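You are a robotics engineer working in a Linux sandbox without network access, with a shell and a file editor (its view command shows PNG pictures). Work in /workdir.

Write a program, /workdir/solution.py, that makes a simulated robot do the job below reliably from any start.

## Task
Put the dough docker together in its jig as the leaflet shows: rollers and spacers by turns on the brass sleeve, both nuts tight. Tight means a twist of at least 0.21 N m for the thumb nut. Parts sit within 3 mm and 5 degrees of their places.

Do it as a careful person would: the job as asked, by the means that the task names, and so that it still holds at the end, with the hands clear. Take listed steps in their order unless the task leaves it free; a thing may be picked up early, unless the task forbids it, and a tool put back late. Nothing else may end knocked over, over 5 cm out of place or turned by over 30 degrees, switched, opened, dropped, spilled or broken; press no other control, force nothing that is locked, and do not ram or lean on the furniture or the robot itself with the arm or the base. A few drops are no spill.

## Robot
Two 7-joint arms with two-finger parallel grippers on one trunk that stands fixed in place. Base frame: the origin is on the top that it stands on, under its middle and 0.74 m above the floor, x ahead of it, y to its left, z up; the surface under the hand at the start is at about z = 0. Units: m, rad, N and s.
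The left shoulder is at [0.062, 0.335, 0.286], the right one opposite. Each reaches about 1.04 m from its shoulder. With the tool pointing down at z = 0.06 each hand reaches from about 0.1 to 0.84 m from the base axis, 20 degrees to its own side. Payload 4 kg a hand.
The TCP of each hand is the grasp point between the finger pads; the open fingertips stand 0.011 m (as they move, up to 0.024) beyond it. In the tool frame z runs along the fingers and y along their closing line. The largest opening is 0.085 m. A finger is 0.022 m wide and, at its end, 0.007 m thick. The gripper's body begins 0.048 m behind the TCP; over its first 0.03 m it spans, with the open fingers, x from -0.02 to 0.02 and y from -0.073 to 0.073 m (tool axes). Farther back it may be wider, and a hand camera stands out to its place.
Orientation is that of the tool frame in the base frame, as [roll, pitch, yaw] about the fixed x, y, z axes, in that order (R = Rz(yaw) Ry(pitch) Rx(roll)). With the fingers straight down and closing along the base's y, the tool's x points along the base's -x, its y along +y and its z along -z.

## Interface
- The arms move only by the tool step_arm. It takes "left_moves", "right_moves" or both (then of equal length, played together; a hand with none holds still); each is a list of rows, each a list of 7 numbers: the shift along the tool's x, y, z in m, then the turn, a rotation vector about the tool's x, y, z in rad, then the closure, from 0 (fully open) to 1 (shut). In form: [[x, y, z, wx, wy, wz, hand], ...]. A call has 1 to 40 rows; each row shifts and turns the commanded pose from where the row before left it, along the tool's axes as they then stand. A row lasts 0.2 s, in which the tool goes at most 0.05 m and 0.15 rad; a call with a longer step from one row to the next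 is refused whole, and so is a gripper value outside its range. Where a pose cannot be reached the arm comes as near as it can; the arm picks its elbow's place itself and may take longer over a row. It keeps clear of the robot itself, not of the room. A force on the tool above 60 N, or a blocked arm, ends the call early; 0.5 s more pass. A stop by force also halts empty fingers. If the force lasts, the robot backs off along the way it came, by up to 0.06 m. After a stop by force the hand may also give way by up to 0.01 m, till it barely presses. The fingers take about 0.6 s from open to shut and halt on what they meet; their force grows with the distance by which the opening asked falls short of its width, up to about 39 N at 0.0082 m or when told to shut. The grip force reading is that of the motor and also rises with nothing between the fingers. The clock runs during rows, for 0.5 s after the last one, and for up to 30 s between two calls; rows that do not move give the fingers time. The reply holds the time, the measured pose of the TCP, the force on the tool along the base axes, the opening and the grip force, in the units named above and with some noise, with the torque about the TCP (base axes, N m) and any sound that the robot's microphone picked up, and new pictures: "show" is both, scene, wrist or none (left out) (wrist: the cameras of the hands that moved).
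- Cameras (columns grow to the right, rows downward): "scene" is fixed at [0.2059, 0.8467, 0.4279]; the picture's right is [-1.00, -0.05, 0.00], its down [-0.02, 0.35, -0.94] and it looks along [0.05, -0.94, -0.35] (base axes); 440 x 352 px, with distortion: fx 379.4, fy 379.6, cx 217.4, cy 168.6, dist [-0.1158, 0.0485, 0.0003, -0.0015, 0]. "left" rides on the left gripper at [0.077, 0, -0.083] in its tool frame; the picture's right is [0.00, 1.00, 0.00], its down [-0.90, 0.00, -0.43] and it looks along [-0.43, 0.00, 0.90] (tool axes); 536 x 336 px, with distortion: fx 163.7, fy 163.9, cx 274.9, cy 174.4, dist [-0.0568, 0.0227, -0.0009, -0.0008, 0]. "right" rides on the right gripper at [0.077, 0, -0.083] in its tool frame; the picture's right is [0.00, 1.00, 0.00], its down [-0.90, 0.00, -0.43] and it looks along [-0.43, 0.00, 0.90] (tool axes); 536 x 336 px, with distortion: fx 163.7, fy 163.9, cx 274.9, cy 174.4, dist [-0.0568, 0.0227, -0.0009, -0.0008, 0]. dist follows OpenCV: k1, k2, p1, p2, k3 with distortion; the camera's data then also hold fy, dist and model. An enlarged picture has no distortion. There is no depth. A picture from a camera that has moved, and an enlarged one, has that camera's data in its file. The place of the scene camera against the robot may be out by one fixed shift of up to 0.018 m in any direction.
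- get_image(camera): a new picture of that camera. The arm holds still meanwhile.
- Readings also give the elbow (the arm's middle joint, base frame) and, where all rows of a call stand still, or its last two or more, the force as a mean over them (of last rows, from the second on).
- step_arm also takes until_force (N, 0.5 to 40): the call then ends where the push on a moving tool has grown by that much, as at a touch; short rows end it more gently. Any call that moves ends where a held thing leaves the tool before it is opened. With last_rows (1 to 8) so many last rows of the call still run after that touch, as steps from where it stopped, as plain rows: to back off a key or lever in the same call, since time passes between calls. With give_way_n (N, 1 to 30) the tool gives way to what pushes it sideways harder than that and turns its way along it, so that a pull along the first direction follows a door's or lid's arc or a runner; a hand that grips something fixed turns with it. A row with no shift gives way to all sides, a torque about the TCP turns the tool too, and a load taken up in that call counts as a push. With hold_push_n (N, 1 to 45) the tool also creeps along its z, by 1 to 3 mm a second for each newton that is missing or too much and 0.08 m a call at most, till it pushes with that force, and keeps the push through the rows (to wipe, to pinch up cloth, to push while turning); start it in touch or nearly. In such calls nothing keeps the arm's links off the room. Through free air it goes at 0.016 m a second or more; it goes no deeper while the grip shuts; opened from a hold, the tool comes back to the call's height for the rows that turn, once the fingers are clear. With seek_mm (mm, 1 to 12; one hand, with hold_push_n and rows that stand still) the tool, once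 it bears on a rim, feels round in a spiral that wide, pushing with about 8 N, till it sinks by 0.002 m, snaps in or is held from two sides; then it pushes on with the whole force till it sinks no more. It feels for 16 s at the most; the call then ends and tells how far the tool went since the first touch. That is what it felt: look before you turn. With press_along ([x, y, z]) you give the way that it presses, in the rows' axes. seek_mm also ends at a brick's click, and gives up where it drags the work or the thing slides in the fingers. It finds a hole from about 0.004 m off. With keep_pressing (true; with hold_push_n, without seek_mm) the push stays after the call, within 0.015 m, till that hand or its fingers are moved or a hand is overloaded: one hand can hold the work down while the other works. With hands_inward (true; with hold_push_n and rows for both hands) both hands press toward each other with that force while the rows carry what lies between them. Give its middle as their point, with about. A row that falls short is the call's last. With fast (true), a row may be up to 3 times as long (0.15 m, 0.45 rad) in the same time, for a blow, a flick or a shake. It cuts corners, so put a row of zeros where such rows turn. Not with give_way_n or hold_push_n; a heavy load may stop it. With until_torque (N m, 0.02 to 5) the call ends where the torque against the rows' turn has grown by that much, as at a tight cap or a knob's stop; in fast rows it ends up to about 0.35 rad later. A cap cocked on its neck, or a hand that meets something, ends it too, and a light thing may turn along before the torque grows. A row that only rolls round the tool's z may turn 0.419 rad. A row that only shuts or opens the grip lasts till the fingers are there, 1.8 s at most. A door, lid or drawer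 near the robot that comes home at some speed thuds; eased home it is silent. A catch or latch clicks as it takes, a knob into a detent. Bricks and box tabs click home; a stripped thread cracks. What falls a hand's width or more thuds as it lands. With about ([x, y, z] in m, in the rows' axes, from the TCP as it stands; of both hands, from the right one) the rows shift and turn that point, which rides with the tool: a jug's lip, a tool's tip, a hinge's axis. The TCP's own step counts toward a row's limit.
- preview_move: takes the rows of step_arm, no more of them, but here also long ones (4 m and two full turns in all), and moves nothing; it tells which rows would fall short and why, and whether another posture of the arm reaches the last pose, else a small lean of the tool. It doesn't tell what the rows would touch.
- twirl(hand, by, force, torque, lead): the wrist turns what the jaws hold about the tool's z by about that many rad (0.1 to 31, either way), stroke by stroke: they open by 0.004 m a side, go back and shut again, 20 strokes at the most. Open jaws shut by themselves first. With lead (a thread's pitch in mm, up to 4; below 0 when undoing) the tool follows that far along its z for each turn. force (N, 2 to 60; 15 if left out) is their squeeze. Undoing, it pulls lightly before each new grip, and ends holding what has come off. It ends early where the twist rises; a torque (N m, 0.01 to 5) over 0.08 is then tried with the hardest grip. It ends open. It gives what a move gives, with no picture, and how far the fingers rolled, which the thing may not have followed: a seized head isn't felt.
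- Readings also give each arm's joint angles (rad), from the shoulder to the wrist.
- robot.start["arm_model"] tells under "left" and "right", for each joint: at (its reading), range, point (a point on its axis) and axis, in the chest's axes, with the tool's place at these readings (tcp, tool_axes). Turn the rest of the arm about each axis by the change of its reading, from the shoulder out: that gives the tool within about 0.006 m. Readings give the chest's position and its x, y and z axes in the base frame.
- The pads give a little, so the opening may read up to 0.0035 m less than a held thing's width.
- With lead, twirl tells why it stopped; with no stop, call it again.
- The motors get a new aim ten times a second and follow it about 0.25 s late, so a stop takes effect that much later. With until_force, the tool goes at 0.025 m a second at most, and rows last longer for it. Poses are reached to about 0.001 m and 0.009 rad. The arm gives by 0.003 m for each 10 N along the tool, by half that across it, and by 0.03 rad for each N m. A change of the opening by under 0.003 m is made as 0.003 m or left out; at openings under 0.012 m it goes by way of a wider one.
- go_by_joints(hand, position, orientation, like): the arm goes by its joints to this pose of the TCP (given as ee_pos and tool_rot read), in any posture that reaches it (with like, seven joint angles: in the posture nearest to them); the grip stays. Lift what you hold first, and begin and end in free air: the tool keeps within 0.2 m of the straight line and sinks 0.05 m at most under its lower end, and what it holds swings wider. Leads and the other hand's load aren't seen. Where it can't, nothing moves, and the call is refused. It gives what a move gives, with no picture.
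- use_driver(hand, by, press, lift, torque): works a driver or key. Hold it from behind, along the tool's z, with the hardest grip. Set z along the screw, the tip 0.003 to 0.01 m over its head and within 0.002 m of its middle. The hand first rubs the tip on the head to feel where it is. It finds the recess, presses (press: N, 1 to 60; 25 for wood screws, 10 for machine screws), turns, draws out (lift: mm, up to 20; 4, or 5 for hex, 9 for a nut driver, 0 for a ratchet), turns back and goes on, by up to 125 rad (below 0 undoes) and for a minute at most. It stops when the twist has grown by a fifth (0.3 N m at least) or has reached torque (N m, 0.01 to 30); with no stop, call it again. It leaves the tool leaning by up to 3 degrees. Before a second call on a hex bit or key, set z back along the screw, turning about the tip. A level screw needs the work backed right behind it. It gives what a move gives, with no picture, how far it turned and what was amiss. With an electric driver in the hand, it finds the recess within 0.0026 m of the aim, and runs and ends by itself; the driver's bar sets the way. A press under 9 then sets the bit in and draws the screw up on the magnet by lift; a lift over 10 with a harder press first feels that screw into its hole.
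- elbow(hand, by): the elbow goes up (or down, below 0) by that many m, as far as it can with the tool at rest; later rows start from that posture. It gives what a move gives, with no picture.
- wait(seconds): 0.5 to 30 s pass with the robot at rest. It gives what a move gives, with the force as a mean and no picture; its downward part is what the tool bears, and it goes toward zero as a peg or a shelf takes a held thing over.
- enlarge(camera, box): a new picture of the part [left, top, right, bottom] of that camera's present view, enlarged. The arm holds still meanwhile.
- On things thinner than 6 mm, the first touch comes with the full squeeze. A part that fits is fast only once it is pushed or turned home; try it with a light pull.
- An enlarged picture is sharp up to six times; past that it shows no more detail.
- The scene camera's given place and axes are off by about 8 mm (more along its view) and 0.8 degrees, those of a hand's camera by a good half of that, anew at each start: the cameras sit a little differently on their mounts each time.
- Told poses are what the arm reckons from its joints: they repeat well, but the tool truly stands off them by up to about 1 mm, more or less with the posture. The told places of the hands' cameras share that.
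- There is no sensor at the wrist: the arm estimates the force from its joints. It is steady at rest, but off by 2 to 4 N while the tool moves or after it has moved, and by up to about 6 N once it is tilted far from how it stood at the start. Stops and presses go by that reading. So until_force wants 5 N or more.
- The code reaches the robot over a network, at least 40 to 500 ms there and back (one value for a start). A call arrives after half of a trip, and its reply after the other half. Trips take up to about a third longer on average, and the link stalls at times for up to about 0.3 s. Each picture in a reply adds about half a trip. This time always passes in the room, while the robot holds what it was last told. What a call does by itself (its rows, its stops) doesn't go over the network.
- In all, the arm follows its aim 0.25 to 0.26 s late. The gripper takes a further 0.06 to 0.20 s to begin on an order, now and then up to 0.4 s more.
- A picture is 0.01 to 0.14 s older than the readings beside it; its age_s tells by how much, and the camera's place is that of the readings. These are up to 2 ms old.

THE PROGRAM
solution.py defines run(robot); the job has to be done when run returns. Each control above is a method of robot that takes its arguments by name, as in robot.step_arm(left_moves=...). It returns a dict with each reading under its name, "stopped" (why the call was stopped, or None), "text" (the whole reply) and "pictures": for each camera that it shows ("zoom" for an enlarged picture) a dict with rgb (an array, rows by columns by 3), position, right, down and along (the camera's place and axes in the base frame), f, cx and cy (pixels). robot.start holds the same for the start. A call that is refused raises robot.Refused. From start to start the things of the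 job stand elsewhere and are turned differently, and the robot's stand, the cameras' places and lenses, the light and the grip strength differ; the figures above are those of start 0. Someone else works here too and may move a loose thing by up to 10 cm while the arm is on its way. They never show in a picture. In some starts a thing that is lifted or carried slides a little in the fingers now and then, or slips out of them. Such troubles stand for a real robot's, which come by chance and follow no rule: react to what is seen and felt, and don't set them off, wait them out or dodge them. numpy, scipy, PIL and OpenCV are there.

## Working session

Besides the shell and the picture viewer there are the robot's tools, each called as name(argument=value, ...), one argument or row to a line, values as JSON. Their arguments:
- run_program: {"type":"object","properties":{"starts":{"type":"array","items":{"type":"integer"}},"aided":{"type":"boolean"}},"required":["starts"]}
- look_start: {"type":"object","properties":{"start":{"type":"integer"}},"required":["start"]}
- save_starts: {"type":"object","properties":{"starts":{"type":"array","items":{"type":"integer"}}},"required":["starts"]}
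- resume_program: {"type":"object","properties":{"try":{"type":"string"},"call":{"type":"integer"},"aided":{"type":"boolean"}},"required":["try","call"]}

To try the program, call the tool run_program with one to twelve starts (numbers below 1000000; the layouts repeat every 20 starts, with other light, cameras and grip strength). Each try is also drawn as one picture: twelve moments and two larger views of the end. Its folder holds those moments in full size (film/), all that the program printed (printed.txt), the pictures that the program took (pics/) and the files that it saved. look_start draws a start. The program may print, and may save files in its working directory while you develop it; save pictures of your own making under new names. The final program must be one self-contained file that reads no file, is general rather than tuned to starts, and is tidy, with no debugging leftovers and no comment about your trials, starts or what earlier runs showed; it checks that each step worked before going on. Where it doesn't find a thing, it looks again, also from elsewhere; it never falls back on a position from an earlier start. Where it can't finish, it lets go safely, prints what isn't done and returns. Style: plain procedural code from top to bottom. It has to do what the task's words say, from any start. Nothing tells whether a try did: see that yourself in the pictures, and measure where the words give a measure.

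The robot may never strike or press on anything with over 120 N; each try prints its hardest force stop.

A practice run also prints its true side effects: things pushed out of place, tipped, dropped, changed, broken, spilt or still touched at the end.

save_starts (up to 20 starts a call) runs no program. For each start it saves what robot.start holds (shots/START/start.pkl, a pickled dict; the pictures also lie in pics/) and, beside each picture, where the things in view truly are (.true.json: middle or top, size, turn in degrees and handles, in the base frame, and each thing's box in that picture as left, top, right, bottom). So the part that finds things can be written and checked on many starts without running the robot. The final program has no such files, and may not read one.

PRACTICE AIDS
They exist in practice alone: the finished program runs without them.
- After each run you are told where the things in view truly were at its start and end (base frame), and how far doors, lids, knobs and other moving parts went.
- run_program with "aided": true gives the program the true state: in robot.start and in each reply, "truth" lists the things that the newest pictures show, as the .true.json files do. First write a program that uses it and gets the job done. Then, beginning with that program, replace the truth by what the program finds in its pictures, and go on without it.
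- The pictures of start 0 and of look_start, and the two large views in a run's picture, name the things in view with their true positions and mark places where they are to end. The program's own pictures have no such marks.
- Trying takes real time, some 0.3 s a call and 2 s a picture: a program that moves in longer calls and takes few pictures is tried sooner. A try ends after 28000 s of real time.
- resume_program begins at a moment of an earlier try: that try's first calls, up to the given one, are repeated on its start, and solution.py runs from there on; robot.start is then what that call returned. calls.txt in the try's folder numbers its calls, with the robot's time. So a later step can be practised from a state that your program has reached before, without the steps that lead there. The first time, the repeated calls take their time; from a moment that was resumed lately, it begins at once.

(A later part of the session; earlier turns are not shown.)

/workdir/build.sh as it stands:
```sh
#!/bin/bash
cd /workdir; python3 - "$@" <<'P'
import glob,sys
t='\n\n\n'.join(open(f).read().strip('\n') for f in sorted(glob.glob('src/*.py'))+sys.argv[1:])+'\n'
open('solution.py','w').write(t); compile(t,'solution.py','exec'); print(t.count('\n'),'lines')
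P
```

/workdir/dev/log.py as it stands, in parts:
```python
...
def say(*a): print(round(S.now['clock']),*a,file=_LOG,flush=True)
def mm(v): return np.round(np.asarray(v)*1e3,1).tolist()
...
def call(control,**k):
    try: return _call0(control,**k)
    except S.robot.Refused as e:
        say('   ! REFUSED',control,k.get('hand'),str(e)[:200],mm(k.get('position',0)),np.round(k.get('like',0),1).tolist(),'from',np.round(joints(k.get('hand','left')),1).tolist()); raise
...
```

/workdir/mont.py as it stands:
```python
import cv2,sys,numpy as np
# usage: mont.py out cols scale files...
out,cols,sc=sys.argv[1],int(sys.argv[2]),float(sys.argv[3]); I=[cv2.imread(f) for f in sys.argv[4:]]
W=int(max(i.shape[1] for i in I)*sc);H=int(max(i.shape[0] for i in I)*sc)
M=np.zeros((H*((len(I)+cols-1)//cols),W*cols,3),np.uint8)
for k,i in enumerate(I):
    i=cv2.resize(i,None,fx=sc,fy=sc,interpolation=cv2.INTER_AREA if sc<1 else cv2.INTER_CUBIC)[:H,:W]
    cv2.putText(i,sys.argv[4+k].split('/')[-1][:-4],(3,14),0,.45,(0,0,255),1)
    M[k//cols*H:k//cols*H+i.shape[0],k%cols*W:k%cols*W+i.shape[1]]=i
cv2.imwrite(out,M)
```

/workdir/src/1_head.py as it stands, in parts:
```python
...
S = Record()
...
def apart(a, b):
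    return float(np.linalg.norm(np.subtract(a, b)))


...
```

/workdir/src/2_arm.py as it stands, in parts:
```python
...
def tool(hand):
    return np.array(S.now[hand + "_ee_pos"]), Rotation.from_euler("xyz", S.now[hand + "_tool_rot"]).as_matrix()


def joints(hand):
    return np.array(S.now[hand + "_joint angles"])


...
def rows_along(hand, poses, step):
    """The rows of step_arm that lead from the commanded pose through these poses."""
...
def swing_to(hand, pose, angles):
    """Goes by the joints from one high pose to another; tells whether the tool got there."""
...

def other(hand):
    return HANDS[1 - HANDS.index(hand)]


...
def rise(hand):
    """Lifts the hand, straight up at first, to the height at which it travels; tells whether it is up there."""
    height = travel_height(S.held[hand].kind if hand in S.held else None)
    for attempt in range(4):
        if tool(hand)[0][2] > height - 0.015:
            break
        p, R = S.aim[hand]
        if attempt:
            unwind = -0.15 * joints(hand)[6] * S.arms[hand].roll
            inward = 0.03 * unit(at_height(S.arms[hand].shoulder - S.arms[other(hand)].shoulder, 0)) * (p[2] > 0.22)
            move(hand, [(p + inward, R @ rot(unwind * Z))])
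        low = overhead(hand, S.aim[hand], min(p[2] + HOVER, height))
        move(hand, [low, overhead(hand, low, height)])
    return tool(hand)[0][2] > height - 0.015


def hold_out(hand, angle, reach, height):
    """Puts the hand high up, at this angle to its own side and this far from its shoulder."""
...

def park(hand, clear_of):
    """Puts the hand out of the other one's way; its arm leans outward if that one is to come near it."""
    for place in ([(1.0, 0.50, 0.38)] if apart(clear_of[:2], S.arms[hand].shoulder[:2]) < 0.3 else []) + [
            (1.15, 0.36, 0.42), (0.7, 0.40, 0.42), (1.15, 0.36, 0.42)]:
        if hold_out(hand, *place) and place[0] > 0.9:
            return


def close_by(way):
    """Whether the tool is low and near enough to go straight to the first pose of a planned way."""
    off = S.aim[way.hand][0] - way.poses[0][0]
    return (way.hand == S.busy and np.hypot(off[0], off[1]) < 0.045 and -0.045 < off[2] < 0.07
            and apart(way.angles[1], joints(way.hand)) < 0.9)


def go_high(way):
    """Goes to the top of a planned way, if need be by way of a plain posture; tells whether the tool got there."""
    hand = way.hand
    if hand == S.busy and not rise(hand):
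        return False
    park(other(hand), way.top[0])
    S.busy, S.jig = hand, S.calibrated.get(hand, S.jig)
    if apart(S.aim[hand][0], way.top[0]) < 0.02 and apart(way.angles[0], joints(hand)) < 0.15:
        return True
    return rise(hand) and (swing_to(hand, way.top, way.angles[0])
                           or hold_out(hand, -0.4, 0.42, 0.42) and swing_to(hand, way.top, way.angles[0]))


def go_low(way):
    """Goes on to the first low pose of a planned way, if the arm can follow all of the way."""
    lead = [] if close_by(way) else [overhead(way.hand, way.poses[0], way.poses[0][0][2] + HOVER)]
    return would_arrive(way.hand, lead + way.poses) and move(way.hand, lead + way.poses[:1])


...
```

```bash
cd /workdir && for r in runs/022*; do echo -n "$r: "; sed -n '/STEP 12/,$p' $r/log.txt | grep -E 'down to|on post' | awk '{printf "%s ", ($2=="down")? "d"$4 : "["$5"]"}'; echo; done
python3 - <<'E'
exec(open('/dev/stdin').read()) if False else None
def edit(p,*pairs):
    s=open(p).read()
    for a,b in pairs:
        if isinstance(a,tuple):
            i=s.index(a[0]); j=s.index(a[1],i+1) if a[1] else len(s); s=s[:i]+b+s[j:]
        else:
            assert s.count(a)==1,(p,a,s.count(a)); s=s.replace(a,b)
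    open(p,'w').write(s)
import inspect
open('/workdir/ed.py','w').write('''def edit(p,*pairs):
    s=open(p).read()
    for a,b in pairs:
        if isinstance(a,tuple):
            i=s.index(a[0]); j=s.index(a[1],i+1) if a[1] else len(s); s=s[:i]+b+s[j:]
        else:
            assert s.count(a)==1,(p,a,s.count(a)); s=s.replace(a,b)
    open(p,'w').write(s)
''')
edit('/workdir/src/2_arm.py',
('def other(hand)','def other_hand(hand)'),('S.arms[other(hand)]','S.arms[other_hand(hand)]'),
(('def park(','def close_by('),'''def unfold(hand):
    """Brings the arm to a plain posture, from which it can swing anywhere."""
    return hold_out(hand, 0.0, 0.42, 0.42)


def park(hand, places):
    """Puts the hand out of the other one's way; its arm leans outward if that one is at a place near it."""
    crowded = any(apart(place[:2], S.arms[hand].shoulder[:2]) < 0.3 for place in places)
    rest = (1.0, 0.50, 0.38) if crowded else (1.15, 0.36, 0.42)
    return hold_out(hand, *rest) or unfold(hand) and hold_out(hand, *rest)


'''),
(('def go_high(','def go_low('),'''def go_high(way):
    """Goes to the top of a planned way; tells whether the tool got there."""
    hand, top = way.hand, (way.top, way.angles[0])
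    park(other_hand(hand), [way.top[0], tool(hand)[0]])
    S.busy, S.jig = hand, S.calibrated.get(hand, S.jig)
    if apart(S.aim[hand][0], way.top[0]) < 0.02 and apart(way.angles[0], joints(hand)) < 0.15:
        return True
    return rise(hand) and (swing_to(hand, *top) or unfold(hand) and swing_to(hand, *top))


'''))
E
```

```text
runs/022_start61: [None] d121.5 [7.1] [-0.8] [None] [None] d124.5 d114.4 [-3.6] [-4.0] [-3.7] [-2.1] 
runs/022_start63: d120.8 [6.6] [-0.6] d121.8 [8.7] [1.9] 
runs/022_start64: 
runs/022_start65: d120.8 [8.0] [0.6] d121.6 [8.3] [0.8] 
runs/022_start66: d121.2 [7.5] [-0.6] d120.5 [6.7] [0.2] 
runs/022_start67: d122.0 [8.7] [0.5] d121.5 [7.9] [-0.5] 
runs/022_start70: d121.6 [8.5] [0.8] d122.5 [8.8] [0.8] 
runs/022_start73: d122.0 [8.7] [1.4] d122.2 [9.1] [0.9] 
runs/022_start74: d125.5 d124.1 d118.4 [8.4] [0.4] d122.3 [8.8] [0.9] 
runs/022_start75: 
runs/022_start76: d122.5 [9.3] [1.3] d121.8 [8.0] [0.6] 
runs/022_start77: d123.6 d123.6 d117.8 [7.4] [-0.9] d120.6 [8.0] [0.5] 
```

```bash
cd /workdir && cat > dev/drop.py <<'E'
# practice only: opens the fingers somewhere on the way, to see the recovery
_RNG=np.random.default_rng(); _DR=dict(left=0,armed=False); DROPS=2
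_mv0=move
def move(hand,poses,step=0.03,**o):
    if _DR['armed'] and hand in S.held and len(poses)>=4:
        _DR['armed']=False; _DR['left']-=1
        rows=rows_along(hand,poses,step)[:36]; k=int(_RNG.integers(2,len(rows)-1))
        rows=rows[:k]+[r[:6]+[0.3] for r in (rows[k:k+3]+[[0]*7])]
        call('step_arm',**{hand+'_moves':rows}); S.aim[hand]=tool(hand); say('  DROPPED',S.held[hand].kind,mm(tool(hand)[0])); raise Slipped
    return _mv0(hand,poses,step,**o)
_lo=lower_onto_post
def lower_onto_post(hand,step):
    _DR['armed']=_DR['left']>0 and S.held[hand].R[2,2]<-0.8
    try: return _lo(hand,step)
    finally: _DR['armed']=False
_po=put_on
def put_on(step):
    _DR['left']=DROPS
    return _po(step)
E
cat > dev/nuts.py <<'E'
_lf=leaflet
def leaflet(): return _lf()[12:]
def do_step(step): say('STEP nut'); put_on(step)
E
./build.sh dev/log.py dev/drop.py dev/nuts.py
```

```text
1581 lines
```

run_program(
  starts=[55,42],
)

```text
start 55: the program crashed; ended at 16 s after 8 calls; force stops 0; side effects: none; picture: runs/023_start55/film.png
truly, at the start (base frame, m): brass sleeve middle [0.711, 0.092, 0.054], turned -8.0 degrees; wooden grip middle [0.758, 0.055, 0.054], turned 132.0 degrees; pin roller middle [0.179, -0.097, 0.005], turned 100.0 degrees; pin roller middle [0.325, -0.109, 0.005], turned -57.0 degrees; pin roller middle [0.165, 0.073, 0.005], turned 79.0 degrees; pin roller middle [0.329, 0.004, 0.005], turned -23.0 degrees; pin roller middle [0.275, 0.1, 0.005], turned 66.0 degrees; green spacer middle [0.399, -0.216, 0.005], turned -154.0 degrees; green spacer middle [0.572, -0.234, 0.005], turned -111.0 degrees; green spacer middle [0.458, -0.116, 0.005], turned -5.0 degrees; green spacer middle [0.566, -0.138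, 0.005], turned -40.0 degrees; side plate middle [0.744, 0.006, 0.021], turned -8.0 degrees; thumb nut middle [0.657, -0.098, 0.015], turned 116.0 degrees; thumb nut middle [0.793, -0.213, 0.007], turned 9.0 degrees; docker leaflet middle [0.412, 0.265, 0.133], turned 1.0 degrees; docker frame middle [0.51, -0.04, 0.069], turned 0.0 degrees
truly, at the end (base frame, m): brass sleeve middle [0.711, 0.092, 0.054], turned -8.0 degrees; wooden grip middle [0.758, 0.055, 0.054], turned 132.0 degrees; pin roller middle [0.179, -0.097, 0.005], turned 100.0 degrees; pin roller middle [0.325, -0.109, 0.005], turned -57.0 degrees; pin roller middle [0.165, 0.073, 0.005], turned 79.0 degrees; pin roller middle [0.329, 0.004, 0.005], turned -23.0 degrees; pin roller middle [0.275, 0.1, 0.005], turned 66.0 degrees; green spacer middle [0.399, -0.216, 0.005], turned -154.0 degrees; green spacer middle [0.572, -0.234, 0.005], turned -111.0 degrees; green spacer middle [0.458, -0.116, 0.005], turned -5.0 degrees; green spacer middle [0.566, -0.138, 0.005], turned -40.0 degrees; side plate middle [0.744, 0.006, 0.021], turned -8.0 degrees; thumb nut middle [0.657, -0.098, 0.015], turned 116.0 degrees; thumb nut middle [0.793, -0.213, 0.007], turned 9.0 degrees; docker leaflet middle [0.412, 0.265, 0.133], turned 1.0 degrees; docker frame middle [0.51, -0.04, 0.069], turned 0.0 degrees
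Traceback (most recent call last):
  File "solution.py", line 1551, in run
    try: _run(robot)
         ~~~~^^^^^^^
  File "solution.py", line 1456, in run
    survey()
    ~~~~~~^^
  File "solution.py", line 1487, in g
    r=f(*a,**k); after(r,b,*a,**k); return r
  File "solution.py", line 1071, in survey
    if move(way.hand, way.poses[1:]):
       ~~~~^^^^^^^^^^^^^^^^^^^^^^^^^
  File "solution.py", line 1567, in move
    return _mv0(hand,poses,step,**o)
  File "solution.py", line 1487, in g
    r=f(*a,**k); after(r,b,*a,**k); return r
                 ~~~~~^^^^^^^^^^^^
TypeError: _mv() takes 4 positional arguments but 5 were given

start 42: the program crashed; ended at 2 s after 1 calls; force stops 0; side effects: none; picture: runs/023_start42/film.png
truly, at the start (base frame, m): brass sleeve middle [0.453, -0.248, 0.054], turned -88.0 degrees; wooden grip middle [0.206, -0.198, 0.046], turned 123.0 degrees; pin roller middle [0.251, 0.271, 0.005], turned 111.0 degrees; pin roller middle [0.223, 0.081, 0.005], turned 26.0 degrees; pin roller middle [0.292, 0.178, 0.005], turned -111.0 degrees; pin roller middle [0.379, 0.107, 0.005], turned 85.0 degrees; pin roller middle [0.47, 0.169, 0.005], turned -18.0 degrees; green spacer middle [0.243, 0.007, 0.005], turned 89.0 degrees; green spacer middle [0.225, -0.14, 0.005], turned -18.0 degrees; green spacer middle [0.2, -0.085, 0.005], turned 131.0 degrees; green spacer middle [0.274, -0.089, 0.005], turned -126.0 degrees; side plate middle [0.375, -0.296, 0.021], turned -88.0 degrees; thumb nut middle [0.313, -0.202, 0.015], turned 138.0 degrees; thumb nut middle [0.149, -0.246, 0.007], turned -47.0 degrees; blue parts board middle [0.375, -0.296, 0.015], turned -88.0 degrees; docker leaflet middle [0.641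, 0.226, 0.133], turned -90.0 degrees
truly, at the end (base frame, m): brass sleeve middle [0.453, -0.248, 0.054], turned -88.0 degrees; wooden grip middle [0.206, -0.198, 0.046], turned 123.0 degrees; pin roller middle [0.251, 0.271, 0.005], turned 111.0 degrees; pin roller middle [0.223, 0.081, 0.005], turned 26.0 degrees; pin roller middle [0.292, 0.178, 0.005], turned -111.0 degrees; pin roller middle [0.379, 0.107, 0.005], turned 85.0 degrees; pin roller middle [0.47, 0.169, 0.005], turned -18.0 degrees; green spacer middle [0.243, 0.007, 0.005], turned 89.0 degrees; green spacer middle [0.225, -0.14, 0.005], turned -18.0 degrees; green spacer middle [0.2, -0.085, 0.005], turned 131.0 degrees; green spacer middle [0.274, -0.089, 0.005], turned -126.0 degrees; side plate middle [0.375, -0.296, 0.021], turned -88.0 degrees; thumb nut middle [0.313, -0.202, 0.015], turned 138.0 degrees; thumb nut middle [0.149, -0.246, 0.007], turned -47.0 degrees; docker leaflet middle [0.641, 0.226, 0.133], turned -90.0 degrees; blue parts board middle [0.375, -0.296, 0.015], turned -88.0 degrees
Traceback (most recent call last):
  File "solution.py", line 1551, in run
    try: _run(robot)
         ~~~~^^^^^^^
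  File "solution.py", line 1456, in run
    survey()
    ~~~~~~^^
  File "solution.py", line 1487, in g
    r=f(*a,**k); after(r,b,*a,**k); return r
  File "solution.py", line 1064, in survey
    find_jig()
    ~~~~~~~~^^
  File "solution.py", line 1487, in g
    r=f(*a,**k); after(r,b,*a,**k); return r
  File "solution.py", line 1037, in find_jig
    way = go_above(np.array([x, y, 0.0]), X, 0.40)
  File "solution.py", line 1018, in go_above
    if go_high(way):
       ~~~~~~~^^^^^
  File "solution.py", line 340, in go_high
    park(other_hand(hand), [way.top[0], tool(hand)[0]])
    ~~~~^^^^^^^^^^^^^^^^^^^^^^^^^^^^^^^^^^^^^^^^^^^^^^^
  File "solution.py", line 327, in park
    return hold_out(hand, *rest) or unfold(hand) and hold_out(hand, *rest)
           ~~~~~~~~^^^^^^^^^^^^^
  File "solution.py", line 315, in hold_out
    return rise(hand) and any(swing_to(hand, pose, angles) for pose, angles in options[::4])
           ~~~~^^^^^^
  File "solution.py", line 302, in rise
    move(hand, [low, overhead(hand, low, height)])
    ~~~~^^^^^^^^^^^^^^^^^^^^^^^^^^^^^^^^^^^^^^^^^^
  File "solution.py", line 1567, in move
    return _mv0(hand,poses,step,**o)
  File "solution.py", line 1487, in g
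    r=f(*a,**k); after(r,b,*a,**k); return r
                 ~~~~~^^^^^^^^^^^^
TypeError: _mv() takes 4 positional arguments but 5 were given
```

```bash
cd /workdir && sed -i 's/return _mv0(hand,poses,step,\*\*o)/return _mv0(hand,poses,step=step,**o)/' dev/drop.py && ./build.sh dev/log.py dev/drop.py dev/nuts.py
```

```text
1581 lines
```

run_program(
  starts=[55,42],
)

```text
start 55: the program ran to its end; ended at 626 s after 383 calls; force stops 0; side effects: none; picture: runs/024_start55/film.png
truly, at the start (base frame, m): brass sleeve middle [0.711, 0.092, 0.054], turned -8.0 degrees; wooden grip middle [0.758, 0.055, 0.054], turned 132.0 degrees; pin roller middle [0.179, -0.097, 0.005], turned 100.0 degrees; pin roller middle [0.325, -0.109, 0.005], turned -57.0 degrees; pin roller middle [0.165, 0.073, 0.005], turned 79.0 degrees; pin roller middle [0.329, 0.004, 0.005], turned -23.0 degrees; pin roller middle [0.275, 0.1, 0.005], turned 66.0 degrees; green spacer middle [0.399, -0.216, 0.005], turned -154.0 degrees; green spacer middle [0.572, -0.234, 0.005], turned -111.0 degrees; green spacer middle [0.458, -0.116, 0.005], turned -5.0 degrees; green spacer middle [0.566, -0.138, 0.005], turned -40.0 degrees; side plate middle [0.744, 0.006, 0.021], turned -8.0 degrees; thumb nut middle [0.657, -0.098, 0.015], turned 116.0 degrees; thumb nut middle [0.793, -0.213, 0.007], turned 9.0 degrees; docker leaflet middle [0.412, 0.265, 0.133], turned 1.0 degrees; docker frame middle [0.51, -0.04, 0.069], turned 0.0 degrees
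truly, at the end (base frame, m): brass sleeve middle [0.711, 0.092, 0.054], turned -8.0 degrees; wooden grip middle [0.759, 0.066, 0.054], turned 136.0 degrees; pin roller middle [0.179, -0.097, 0.005], turned 100.0 degrees; pin roller middle [0.325, -0.109, 0.005], turned -57.0 degrees; pin roller middle [0.165, 0.073, 0.005], turned 79.0 degrees; pin roller middle [0.329, 0.004, 0.005], turned -23.0 degrees; pin roller middle [0.275, 0.1, 0.005], turned 66.0 degrees; green spacer middle [0.399, -0.216, 0.005], turned -154.0 degrees; green spacer middle [0.572, -0.234, 0.005], turned -111.0 degrees; green spacer middle [0.361, -0.203, 0.005], turned 78.0 degrees; green spacer middle [0.566, -0.138, 0.005], turned -40.0 degrees; side plate middle [0.749, 0.038, 0.016], turned -8.0 degrees; thumb nut middle [0.455, -0.04, 0.128], turned -67.0 degrees; thumb nut middle [0.565, -0.04, 0.128], turned 23.0 degrees; docker frame middle [0.51, -0.04, 0.069], turned 0.0 degrees; blue parts board middle [0.744, 0.006, 0.015], turned -8.0 degrees

start 42: the program ran to its end; ended at 1063 s after 621 calls; force stops 0; side effects: dk frame tipped; dk frame was pushed out of place; dk nut0 was dropped, not set down; picture: runs/024_start42/film.png
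truly, at the start (base frame, m): brass sleeve middle [0.453, -0.248, 0.054], turned -88.0 degrees; wooden grip middle [0.206, -0.198, 0.046], turned 123.0 degrees; pin roller middle [0.251, 0.271, 0.005], turned 111.0 degrees; pin roller middle [0.223, 0.081, 0.005], turned 26.0 degrees; pin roller middle [0.292, 0.178, 0.005], turned -111.0 degrees; pin roller middle [0.379, 0.107, 0.005], turned 85.0 degrees; pin roller middle [0.47, 0.169, 0.005], turned -18.0 degrees; green spacer middle [0.243, 0.007, 0.005], turned 89.0 degrees; green spacer middle [0.225, -0.14, 0.005], turned -18.0 degrees; green spacer middle [0.2, -0.085, 0.005], turned 131.0 degrees; green spacer middle [0.274, -0.089, 0.005], turned -126.0 degrees; side plate middle [0.375, -0.296, 0.021], turned -88.0 degrees; thumb nut middle [0.313, -0.202, 0.015], turned 138.0 degrees; thumb nut middle [0.149, -0.246, 0.007], turned -47.0 degrees; blue parts board middle [0.375, -0.296, 0.015], turned -88.0 degrees; docker leaflet middle [0.641, 0.226, 0.133], turned -90.0 degrees
truly, at the end (base frame, m): brass sleeve middle [0.453, -0.248, 0.054], turned -88.0 degrees; wooden grip middle [0.206, -0.198, 0.046], turned 123.0 degrees; pin roller middle [0.251, 0.271, 0.005], turned 111.0 degrees; pin roller middle [0.219, 0.085, 0.005], turned 35.0 degrees; pin roller middle [0.292, 0.178, 0.005], turned -111.0 degrees; pin roller middle [0.379, 0.107, 0.005], turned 85.0 degrees; pin roller middle [0.47, 0.169, 0.005], turned -18.0 degrees; green spacer middle [0.373, 0.187, 0.005], turned -171.0 degrees; green spacer middle [0.225, -0.14, 0.005], turned -18.0 degrees; green spacer middle [0.2, -0.085, 0.005], turned 131.0 degrees; green spacer middle [0.274, -0.089, 0.005], turned -126.0 degrees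; side plate middle [0.375, -0.296, 0.021], turned -88.0 degrees; thumb nut middle [0.149, -0.15, 0.007], turned 67.0 degrees; thumb nut middle [0.237, -0.015, 0.015], turned -106.0 degrees; chocolate figure seven middle [0.235, -0.771, 0.037], turned -90.0 degrees; docker frame middle [0.297, -0.069, 0.022], turned -89.0 degrees
Stopped: the nut could not be brought to its post. Not done: nut.
```

```bash
cd /workdir; cut -c1-190 runs/024_start55/log.txt | grep -v '  post'; echo; cut -c1-170 runs/024_start42/log.txt | grep -v '  post' | head -90
```

```text
6 jig [510.6, -39.5, 0.0] -180 0.37
45 room 635
78 calib left [510.0, -39.9, 0.2] [1.11, -1.29, 10.28, -0.07, -0.39, 0.0] 0.84
119 calib right [509.9, -39.4, 0.3] [0.81, 0.33, 2.86, -0.21, 0.19, -0.42] 0.83
119 room 573
119 parts nut[658, -97, 15]:0.89 nut[792, -212, 12]:0.83 nut[910, -176, 18]T:0.52 plate[744, 7, 21]:0.91 roller[277, 100, 8]:0.81 roller[165, 73, 8]:0.78 roller[328, 5, 8]:0.83 roller[179, -
119 STEP nut
136 examine right nut True [657.1, -97.1, 17.0] moved [-0.1, -0.8, 1.0] tilt 0 0.79 clutter 381
147   grasp True lean 0 cost 0.07 w 0.0281 28.0
151    ! step_arm None ['heard: thud'] [424.2, -27.2, 195.0] 
151   DROPPED nut [424.2, -27.2, 195.0]
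170   on post nut None 0.13
181   noted new [('nut', [721.3, 102.5, 17.9], 0.59), ('nut', [695.1, 18.1, 14.7], 0.81), ('nut', [332.2, 2.6, 20.9], 0.54), ('nut', [467.1, -118.0, 9.8], 0.82)] gone []
189 examine right nut True [467.8, -119.0, 5.0] moved [0.4, 0.2, -5.4] tilt 180 0.79 clutter 233
208 examine right nut True [467.8, -118.7, 5.0] moved [-0.0, 0.3, 0.0] tilt 180 0.79 clutter 196
220 examine right nut True [467.6, -118.7, 5.0] moved [-0.2, 0.0, 0.0] tilt 180 0.77 clutter 177
230   grasp True lean 65 cost 1.31 w 0.0276 27.5
230   NOT LOWERED [461.8, -131.8, 46.6]
230   high route [0.9, -0.4, -0.0, -0.2, 0.1, 2.1, 0.1]
234    ! REFUSED go_by_joints right it found no way there; nothing moved [485.1, -235.1, 330.0] [0.7, 0.2, -0.0, 1.8, 0.9, 1.2, 1.2] from [-0.2, 0.2, -0.0, 2.2, 1.7, -1.1, -0.8]
234    ! REFUSED go_by_joints right it found no way there; nothing moved [479.9, -330.0, 420.0] [0.0, 0.3, -0.0, 1.2, -0.0, 1.7, -0.7] from [-0.2, 0.2, -0.0, 2.2, 1.7, -1.1, -0.8]
234    ! REFUSED go_by_joints right it found no way there; nothing moved [479.9, -330.0, 420.0] [0.0, 0.3, -0.0, 1.2, 0.0, 1.7, -0.1] from [-0.2, 0.2, -0.0, 2.2, 1.7, -1.1, -0.8]
234    ! REFUSED go_by_joints right it found no way there; nothing moved [479.9, -330.0, 420.0] [0.0, 0.3, -0.0, 1.2, 0.0, 1.7, 0.5] from [-0.2, 0.2, -0.0, 2.2, 1.7, -1.1, -0.8]
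234    ! REFUSED go_by_joints right it found no way there; nothing moved [479.9, -330.0, 420.0] [0.0, 0.3, -0.0, 1.2, 0.0, 1.7, 1.1] from [-0.2, 0.2, -0.0, 2.2, 1.7, -1.1, -0.8]
234    ! REFUSED go_by_joints right it found no way there; nothing moved [479.9, -330.0, 420.0] [0.0, 0.3, -0.0, 1.2, 0.0, 1.7, 2.0] from [-0.2, 0.2, -0.0, 2.2, 1.7, -1.1, -0.8]
234   high route [-0.1, 0.6, 0.0, -0.5, -2.5, 2.1, 0.2]
234    ! REFUSED go_by_joints right it found no way there; nothing moved [500.0, -271.1, 330.0] [-0.3, 0.4, -0.0, 1.5, -0.7, 1.5, -1.1] from [-0.2, 0.2, -0.0, 2.2, 1.7, -1.1, -0.8]
234    ! REFUSED go_by_joints right it found no way there; nothing moved [479.9, -330.0, 420.0] [0.0, 0.3, -0.0, 1.2, -0.0, 1.7, -0.7] from [-0.2, 0.2, -0.0, 2.2, 1.7, -1.1, -0.8]
234    ! REFUSED go_by_joints right it found no way there; nothing moved [479.9, -330.0, 420.0] [0.0, 0.3, -0.0, 1.2, 0.0, 1.7, -0.1] from [-0.2, 0.2, -0.0, 2.2, 1.7, -1.1, -0.8]
234    ! REFUSED go_by_joints right it found no way there; nothing moved [479.9, -330.0, 420.0] [0.0, 0.3, -0.0, 1.2, 0.0, 1.7, 0.5] from [-0.2, 0.2, -0.0, 2.2, 1.7, -1.1, -0.8]
234    ! REFUSED go_by_joints right it found no way there; nothing moved [479.9, -330.0, 420.0] [0.0, 0.3, -0.0, 1.2, 0.0, 1.7, 1.1] from [-0.2, 0.2, -0.0, 2.2, 1.7, -1.1, -0.8]
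234    ! REFUSED go_by_joints right it found no way there; nothing moved [479.9, -330.0, 420.0] [0.0, 0.3, -0.0, 1.2, 0.0, 1.7, 2.0] from [-0.2, 0.2, -0.0, 2.2, 1.7, -1.1, -0.8]
234   high route [0.6, 0.5, 0.0, -0.2, -2.6, 2.0, 0.4]
234    ! REFUSED go_by_joints right it found no way there; nothing moved [264.9, -14.9, 330.0] [0.4, 0.3, -0.0, 1.8, -0.7, 1.5, -1.0] from [-0.2, 0.2, -0.0, 2.2, 1.7, -1.1, -0.8]
234    ! REFUSED go_by_joints right it found no way there; nothing moved [479.9, -330.0, 420.0] [0.0, 0.3, -0.0, 1.2, -0.0, 1.7, -0.7] from [-0.2, 0.2, -0.0, 2.2, 1.7, -1.1, -0.8]
234    ! REFUSED go_by_joints right it found no way there; nothing moved [479.9, -330.0, 420.0] [0.0, 0.3, -0.0, 1.2, 0.0, 1.7, -0.1] from [-0.2, 0.2, -0.0, 2.2, 1.7, -1.1, -0.8]
234    ! REFUSED go_by_joints right it found no way there; nothing moved [479.9, -330.0, 420.0] [0.0, 0.3, -0.0, 1.2, 0.0, 1.7, 0.5] from [-0.2, 0.2, -0.0, 2.2, 1.7, -1.1, -0.8]
234    ! REFUSED go_by_joints right it found no way there; nothing moved [479.9, -330.0, 420.0] [0.0, 0.3, -0.0, 1.2, 0.0, 1.7, 1.1] from [-0.2, 0.2, -0.0, 2.2, 1.7, -1.1, -0.8]
234    ! REFUSED go_by_joints right it found no way there; nothing moved [479.9, -330.0, 420.0] [0.0, 0.3, -0.0, 1.2, 0.0, 1.7, 2.0] from [-0.2, 0.2, -0.0, 2.2, 1.7, -1.1, -0.8]
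234   high route [0.7, 1.0, 0.0, -1.4, -1.0, 2.6, 1.7]
234    ! REFUSED go_by_joints right it found no way there; nothing moved [630.2, -239.7, 330.0] [0.5, 0.9, -0.0, 0.6, 0.7, 1.9, 1.2] from [-0.2, 0.2, -0.0, 2.2, 1.7, -1.1, -0.8]
234    ! REFUSED go_by_joints right it found no way there; nothing moved [479.9, -330.0, 420.0] [0.0, 0.3, -0.0, 1.2, -0.0, 1.7, -0.7] from [-0.2, 0.2, -0.0, 2.2, 1.7, -1.1, -0.8]
234    ! REFUSED go_by_joints right it found no way there; nothing moved [479.9, -330.0, 420.0] [0.0, 0.3, -0.0, 1.2, 0.0, 1.7, -0.1] from [-0.2, 0.2, -0.0, 2.2, 1.7, -1.1, -0.8]
234    ! REFUSED go_by_joints right it found no way there; nothing moved [479.9, -330.0, 420.0] [0.0, 0.3, -0.0, 1.2, 0.0, 1.7, 0.5] from [-0.2, 0.2, -0.0, 2.2, 1.7, -1.1, -0.8]
234    ! REFUSED go_by_joints right it found no way there; nothing moved [479.9, -330.0, 420.0] [0.0, 0.3, -0.0, 1.2, 0.0, 1.7, 1.1] from [-0.2, 0.2, -0.0, 2.2, 1.7, -1.1, -0.8]
234    ! REFUSED go_by_joints right it found no way there; nothing moved [479.9, -330.0, 420.0] [0.0, 0.3, -0.0, 1.2, 0.0, 1.7, 2.0] from [-0.2, 0.2, -0.0, 2.2, 1.7, -1.1, -0.8]
234   high route [1.6, 0.6, 0.0, -0.4, -0.4, 1.9, 1.5]
234    ! REFUSED go_by_joints right it found no way there; nothing moved [378.9, 100.0, 330.0] [1.3, 0.4, -0.0, 1.6, 0.9, 1.1, 1.4] from [-0.2, 0.2, -0.0, 2.2, 1.7, -1.1, -0.8]
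234    ! REFUSED go_by_joints right it found no way there; nothing moved [479.9, -330.0, 420.0] [0.0, 0.3, -0.0, 1.2, -0.0, 1.7, -0.7] from [-0.2, 0.2, -0.0, 2.2, 1.7, -1.1, -0.8]
234    ! REFUSED go_by_joints right it found no way there; nothing moved [479.9, -330.0, 420.0] [0.0, 0.3, -0.0, 1.2, 0.0, 1.7, -0.1] from [-0.2, 0.2, -0.0, 2.2, 1.7, -1.1, -0.8]
234    ! REFUSED go_by_joints right it found no way there; nothing moved [479.9, -330.0, 420.0] [0.0, 0.3, -0.0, 1.2, 0.0, 1.7, 0.5] from [-0.2, 0.2, -0.0, 2.2, 1.7, -1.1, -0.8]
234    ! REFUSED go_by_joints right it found no way there; nothing moved [479.9, -330.0, 420.0] [0.0, 0.3, -0.0, 1.2, 0.0, 1.7, 1.1] from [-0.2, 0.2, -0.0, 2.2, 1.7, -1.1, -0.8]
234    ! REFUSED go_by_joints right it found no way there; nothing moved [479.9, -330.0, 420.0] [0.0, 0.3, -0.0, 1.2, 0.0, 1.7, 2.0] from [-0.2, 0.2, -0.0, 2.2, 1.7, -1.1, -0.8]
234   high route [0.2, 0.6, 0.0, -0.5, -0.3, 0.6, 3.1]
257   in hand [0.4, -0.3, -1.7] [-0.0, 0.2, -0.0] stay/slid 0.61 0.61 w 0.0276
264   SET DOWN
280   noted new [('nut', [689.2, -160.9, 12.8], 0.88)] gone []
292 examine right nut True [690.5, 15.6, 31.6] moved [-4.5, -2.5, 16.9] tilt 12 0.63 clutter 702
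303 examine right nut True [691.9, 15.5, 27.0] moved [1.3, -0.1, -4.6] tilt 0 0.44 clutter 761
318   grasp False lean 10 cost 1.1 w 0.0852 0.1
318   plan nut [691.9, 15.5, 27.0] right refused 1
332 examine right nut True [689.8, 13.7, 20.5] moved [-2.1, -1.8, -6.5] tilt 27 0.62 clutter 687
332   plan nut [689.8, 13.7, 20.5] right refused 1
348    ! move short [686.0, 5.1, 95.0] [686.7, 5.2, 98.0] [0.29, 0.96, -0.09, 1.15, -0.43, 0.78, -1.45]
350   grasp False lean 27 cost 1.51 w 0.0852 0.1
350   plan nut [689.8, 13.7, 20.5] right refused 2
354 examine right nut True [689.1, 11.0, 20.4] moved [-0.7, -2.7, -0.1] tilt 0 0.43 clutter 708
354   plan nut [689.1, 11.0, 20.4] right refused 2
366   grasp False lean 10 cost 1.83 w 0.0848 0.0
366   plan nut [689.1, 11.0, 20.4] right refused 3
382 examine right nut True [691.4, 14.2, 30.6] moved [2.3, 3.2, 10.3] tilt 13 0.63 clutter 685
382   plan nut [691.4, 14.2, 30.6] right refused 3
396   grasp False lean 20 cost 2.16 w 0.0848 0.1
396   plan nut [691.4, 14.2, 30.6] right refused 4
407 examine right nut True [689.5, 14.1, 21.9] moved [-1.9, -0.2, -8.7] tilt 15 0.5 clutter 689
407   plan nut [689.5, 14.1, 21.9] right refused 4
432   grasp False lean 7 cost 2.89 w 0.0852 0.1
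432   plan nut [689.5, 14.1, 21.9] left refused 5
450 examine left nut True [690.5, 25.5, 22.1] moved [0.9, 11.4, 0.2] tilt 23 0.55 clutter 701
450   plan nut [690.5, 25.5, 22.1] left refused 5
466   grasp False lean 7 cost 2.57 w 0.0852 0.0
466   plan nut [690.5, 25.5, 22.1] left refused 6
470 examine left nut False [695.6, 37.5, 21.8] moved [5.1, 12.0, -0.4] tilt 93 0.13 clutter 0
470   TAKE FAILED nut
496 examine right nut True [689.5, -160.2, 9.0] moved [0.3, 0.7, -3.8] tilt 0 0.73 clutter 69
507   grasp True lean 0 cost 0.07 w 0.0295 28.4
511    ! step_arm None ['heard: thud'] [510.4, -65.3, 194.6] 
511   DROPPED nut [510.4, -65.3, 194.6]
531   on post nut None 0.14
544   noted new [('nut', [538.7, -77.6, 15.8], 0.88)] gone []
552 examine right nut True [538.0, -79.5, 22.0] moved [-0.6, -2.0, 5.4] tilt 0 0.81 clutter 506
563   grasp True lean 10 cost 1.99 w 0.0276 26.1
566   in hand [-0.4, -0.3, 1.2] [0.0, -0.4, -0.0] stay/slid 0.63 0.63 w 0.0276
572     down to 121.7 off [0.4, -0.1] skew [0.2, 0.0, -1.6]
578   on post nut 8.8 0.69
578 STEP nut
587   noted new [('nut', [889.2, -22.9, 20.0], 0.52)] gone []
595 examine right nut True [793.5, -212.2, 9.0] moved [0.2, -0.2, -3.4] tilt 0 0.74 clutter 0
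606   grasp True lean 10 cost 0.53 w 0.0276 27.9
606   high route [0.4, -0.6, -0.0, 0.8, 0.0, -0.2, -0.2]
614   in hand [0.2, -0.3, -0.1] [0.0, -0.2, 0.0] stay/slid 0.54 0.54 w 0.0276
619     down to 121.6 off [-0.0, 0.3] skew [0.5, 0.4, -1.7]
624   on post nut 9.2 0.61
626 END cpu 28

11 jig [357.8, -60.6, 0.0] 90 0.44
58 room 548
94 calib right [360.7, -59.9, 0.1] [5.63, 1.29, -3.68, 0.24, 0.16, -0.1] 0.81
142 calib left [360.8, -59.9, 0.2] [2.68, -0.03, -0.77, -0.25, 0.0, -0.48] 0.82
142 room 523
142 parts grip[206, -197, 48]:0.84 nut[315, -203, 14]:0.90 nut[150, -245, 11]:0.83 nut[460, -572, 19]T:0.52 plate[376, -295, 21]:0.92 roller[471, 168, 7]:0.77 roller[379,
142 STEP nut
163 examine left nut True [313.2, -201.8, 17.0] moved [-1.6, 0.9, 2.8] tilt 0 0.74 clutter 526
175   grasp True lean 0 cost 0.22 w 0.0292 23.4
177    ! step_arm None ['heard: thud'] [313.1, -201.7, 195.0] 
177   DROPPED nut [313.1, -201.7, 195.0]
196   noted new [('nut', [312.6, -198.3, 14.8], 0.85)] gone []
206 examine left nut True [311.9, -198.7, 17.0] moved [-0.6, -0.5, 1.5] tilt 0 0.71 clutter 442
217   grasp True lean 0 cost 0.04 w 0.0299 23.0
221    ! step_arm None ['heard: thud'] [357.1, -62.8, 195.0] 
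221   DROPPED nut [357.1, -62.8, 195.0]
240   on post nut None 0.14
252   noted new [('nut', [519.0, -53.9, 13.3], 0.55)] gone []
257   plan nut [149.8, -244.8, 11.3] left refused 1
265   plan nut [149.8, -244.8, 11.3] left refused 2
276 examine left nut True [149.5, -245.9, 9.0] moved [-0.2, -1.1, -2.3] tilt 0 0.73 clutter 47
276   plan nut [149.5, -245.9, 9.0] left refused 2
288   grasp True lean 10 cost 0.88 w 0.0288 22.2
293   in hand [0.4, -0.2, -0.5] [0.0, -0.1, -0.0] stay/slid 0.63 0.63 w 0.0288
298     down to 121.7 off [0.2, -0.3] skew [-0.4, -1.0, -0.1]
304   on post nut 8.4 0.64
304 STEP nut
315   noted new [('nut', [382.3, 104.8, 15.5], 0.61)] gone []
321 examine left nut True [526.4, -54.1, 9.0] moved [-0.2, -0.5, -3.3] tilt 0 0.78 clutter 4
332   grasp True lean 0 cost 0.17 w 0.0281 22.5
336    ! step_arm None ['heard: thud'] [398.3, -119.8, 195.1] 
336   DROPPED nut [398.3, -119.8, 195.1]
354   on post nut None 0.08
369   noted new [('nut', [455.5, -89.9, 11.1], 0.81)] gone []
385 examine left nut True [456.0, -89.9, 9.0] moved [0.2, 1.2, -4.4] tilt 0 0.71 clutter 66
397   grasp True lean 0 cost 0.08 w 0.0277 23.0
400    ! step_arm None ['heard: thud'] [425.5, -90.0, 195.0] 
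400   DROPPED nut [425.5, -90.0, 195.0]
417   on post nut None 0.15
435   noted new [('nut', [499.5, -8.5, 12.0], 0.76)] gone []
443 examine left nut True [501.5, -7.7, 5.0] moved [0.7, -0.1, -5.8] tilt 180 0.67 clutter 9
460 examine left nut True [501.2, -7.3, 7.7] moved [-0.3, 0.5, 2.7] tilt 180 0.78 clutter 22
472   grasp True lean 65 cost 0.77 w 0.0299 22.3
472   NOT LOWERED [491.4, 4.0, 48.9]
472   high route [0.5, -0.4, -0.1, -0.2, 0.7, 2.4, 0.2]
475    ! REFUSED go_by_joints left it found no way there; nothing moved [385.4, 185.4, 330.0] [1.1, 0.2, 0.0, 1.9, 0.8, 1.4, 1.0] from [0.4, 0.2, -0.1, 2.3, 0.7, -0.5, -0
475    ! REFUSED go_by_joints left it found no way there; nothing moved [480.0, 330.1, 420.0] [-0.0, 0.3, 0.0, 1.2, -0.0, 1.7, -0.5] from [0.4, 0.2, -0.1, 2.3, 0.7, -0.5,
475    ! REFUSED go_by_joints left it found no way there; nothing moved [480.0, 330.1, 420.0] [-0.0, 0.3, 0.0, 1.2, -0.0, 1.7, 0.1] from [0.4, 0.2, -0.1, 2.3, 0.7, -0.5, 
475    ! REFUSED go_by_joints left it found no way there; nothing moved [480.0, 330.1, 420.0] [-0.0, 0.3, 0.0, 1.2, -0.0, 1.7, 0.7] from [0.4, 0.2, -0.1, 2.3, 0.7, -0.5, 
493   in hand [-1.1, -0.2, 0.7] [-0.0, 0.2, -0.1] stay/slid 0.66 0.66 w 0.0299
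500   SET DOWN
512   noted new [('nut', [389.3, 190.3, 11.2], 0.82)] gone []
521 examine left nut True [389.7, 189.7, 9.0] moved [0.4, -0.1, -3.0] tilt 0 0.72 clutter 13
533   grasp True lean 0 cost 0.24 w 0.0295 23.0
538   in hand [1.5, -0.2, -1.4] [0.0, 0.1, -0.0] stay/slid 0.61 0.61 w 0.0295
543     down to 123.3 off [0.3, 0.0] skew [-0.6, -1.2, 0.1]
546   in hand [-0.4, 0.1, 0.8] [0.1, -0.5, 0.0] stay/slid 0.56 0.59 w 0.0292
552     down to 113.5 off [-0.1, -0.1] skew [-0.6, -1.2, 0.1]
554   NOT LOWERED [361.7, -115.9, 172.0]
558   in hand [-0.1, -0.0, 0.2] [0.1, -0.5, 0.0] stay/slid 0.33 0.36 w 0.0292
566   SET DOWN
576   noted new [('nut', [151.7, -150.0, 11.5], 0.88)] gone []
583 examine left nut True [152.0, -150.5, 9.0] moved [0.3, -0.5, -2.5] tilt 0 0.75 clutter 76
595   grasp True lean 0 cost 0.08 w 0.0277 22.9
600   in hand [1.0, 0.1, -0.7] [-0.0, 0.0, 0.0] stay/slid 0.47 0.46 w 0.0277
605     down to 114.0 off [0.2, 0.1] skew [-0.6, -1.3, 0.0]
607   NOT LOWERED [362.0, -115.3, 171.6]
611   in hand [11.6, -0.0, -12.0] [0.3, -2.0, 0.0] stay/slid 0.29 0.43 w 0.0277
618   SET DOWN
624   noted new [('nut', [161.2, -150.0, 11.7], 0.83)] gone []
632 examine left nut True [161.6, -150.6, 9.0] moved [0.3, -0.6, -2.5] tilt 0 0.77 clutter 109
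644   grasp True lean 0 cost 0.08 w 0.0277 23.2
648   in hand [1.2, 0.2, -1.2] [-0.0, 0.0, 0.0] stay/slid 0.47 0.47 w 0.0277
654     down to 113.4 off [-0.0, 0.2] skew [-0.8, -1.4, 0.1]
655   NOT LOWERED [361.8, -115.7, 172.1]
660   in hand [11.4, -0.1, -11.7] [0.3, -1.8, 0.0] stay/slid 0.31 0.42 w 0.0277
667   SET DOWN
673   noted new [('nut', [162.2, -149.7, 11.8], 0.84)] gone []
680 examine left nut True [162.3, -150.4, 9.0] moved [0.1, -0.7, -2.8] tilt 0 0.79 clutter 117
692   grasp True lean 0 cost 0.12 w 0.0295 22.7
696   in hand [0.5, -0.1, -0.7] [-0.0, -0.1, -0.0] stay/slid 0.58 0.58 w 0.0295
702     down to 113.1 off [-0.1, 0.2] skew [-0.6, -1.3, -0.1]
703   NOT LOWERED [360.7, -115.2, 172.1]
708   in hand [-0.2, 0.0, 0.3] [-0.0, -0.2, -0.0] stay/slid 0.34 0.34 w 0.0295
715   SET DOWN
722   noted new [('nut', [150.1, -150.0, 11.7], 0.85)] gone []
729 examine left nut True [150.5, -150.3, 9.0] moved [0.4, -0.3, -2.7] tilt 0 0.79 clutter 75
741   grasp True lean 0 cost 0.08 w 0.0295 22.6
746   in hand [1.2, -0.1, -1.2] [-0.0, 0.0, -0.0] stay/slid 0.6 0.6 w 0.0295
751     down to 113.1 off [0.1, -0.2] skew [-0.6, -1.2, 0.2]
```

```bash
cd /workdir && grep -E '  post|down to' runs/024_start42/log.txt | head -10; ls runs/024_start42/ | grep -E 'o_0(41|43|44|46|49|51|52|53|54|55)'; python3 mont.py m.png 3 0.7 runs/024_start42/o_0417* runs/024_start42/o_0435* runs/024_start42/o_0512* runs/024_start42/o_0538* runs/024_start42/o_0546* runs/024_start42/o_0576*
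```

```text
293   post [-0.7, -0.4] [0.87]
298     down to 121.7 off [0.2, -0.3] skew [-0.4, -1.0, -0.1]
538   post [0.7, -0.5] [0.87]
543     down to 123.3 off [0.3, 0.0] skew [-0.6, -1.2, 0.1]
546   post [0.0, 0.0] [0.1]
552     down to 113.5 off [-0.1, -0.1] skew [-0.6, -1.2, 0.1]
600   post [0.0, 0.0] [0.08]
605     down to 114.0 off [0.2, 0.1] skew [-0.6, -1.3, 0.0]
648   post [0.0, 0.0] [0.08]
654     down to 113.4 off [-0.0, 0.2] skew [-0.8, -1.4, 0.1]
o_0416.8_on.jpg
o_0434.6_note.jpg
o_0443.3_ex.jpg
o_0460.2_ex.jpg
o_0492.8_hand.jpg
o_0511.6_note.jpg
o_0520.9_ex.jpg
o_0538.1_hand.jpg
o_0546.5_hand.jpg
o_0558.1_hand.jpg[ WARN:0@0.007] global loadsave.cpp:275 findDecoder imread_('runs/024_start42/o_0417*'): can't open/read file: check file path/integrity
[ WARN:0@0.007] global loadsave.cpp:275 findDecoder imread_('runs/024_start42/o_0435*'): can't open/read file: check file path/integrity
[ WARN:0@0.007] global loadsave.cpp:275 findDecoder imread_('runs/024_start42/o_0512*'): can't open/read file: check file path/integrity
[ WARN:0@0.011] global loadsave.cpp:275 findDecoder imread_('runs/024_start42/o_0576*'): can't open/read file: check file path/integrity
Traceback (most recent call last):
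  File "/workdir/mont.py", line 4, in <module>
    W=int(max(i.shape[1] for i in I)*sc);H=int(max(i.shape[0] for i in I)*sc)
          ~~~^^^^^^^^^^^^^^^^^^^^^^^
  File "/workdir/mont.py", line 4, in <genexpr>
    W=int(max(i.shape[1] for i in I)*sc);H=int(max(i.shape[0] for i in I)*sc)
              ^^^^^^^
AttributeError: 'NoneType' object has no attribute 'shape'
```

```bash
cd /workdir && r=runs/024_start42; awk '$2>532 && $2<553' $r/calls.txt | tr '\n' ';'; python3 - <<'E'
import glob,json
r='runs/024_start42'
fs=sorted(glob.glob(r+'/pics/*_zoom.png'))
E
ls $r/pics | grep png | awk -F_ '$1>=395 && $1<=430' | tr '\n' ' '; n=$(awk '$2>537 && $2<548 && $4=="enlarge"' $r/calls.txt | wc -l); echo $n; sed -n 1,3p $r/calls.txt; grep -c enlarge $r/calls.txt; ls $r/pics/*zoom.png | wc -l
```

```text
284 532.8 s step_arm;285 533.2 s preview_move;286 538.1 s step_arm;287 538.5 s enlarge;288 539.2 s enlarge;289 541.1 s step_arm;290 543.2 s step_arm;291 544.7 s step_arm;292 545.0 s preview_move;293 546.5 s step_arm;294 546.9 s enlarge;295 547.6 s enlarge;296 549.5 s step_arm;297 551.8 s step_arm;396_zoom.png 407_zoom.png 408_zoom.png 414_zoom.png 423_zoom.png 424_zoom.png 427_zoom.png 429_zoom.png 4
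1 1.6 s step_arm
2 7.1 s go_by_joints
3 8.8 s step_arm
144
144
```

```bash
cd /workdir && r=runs/024_start42; k=$(grep enlarge $r/calls.txt | grep -n '^287 ' | cut -d: -f1); python3 mont.py m.png 2 0.8 $(ls $r/pics/*zoom.png | sed -n "${k},$((k+3))p")
```

```text
(no output)
```

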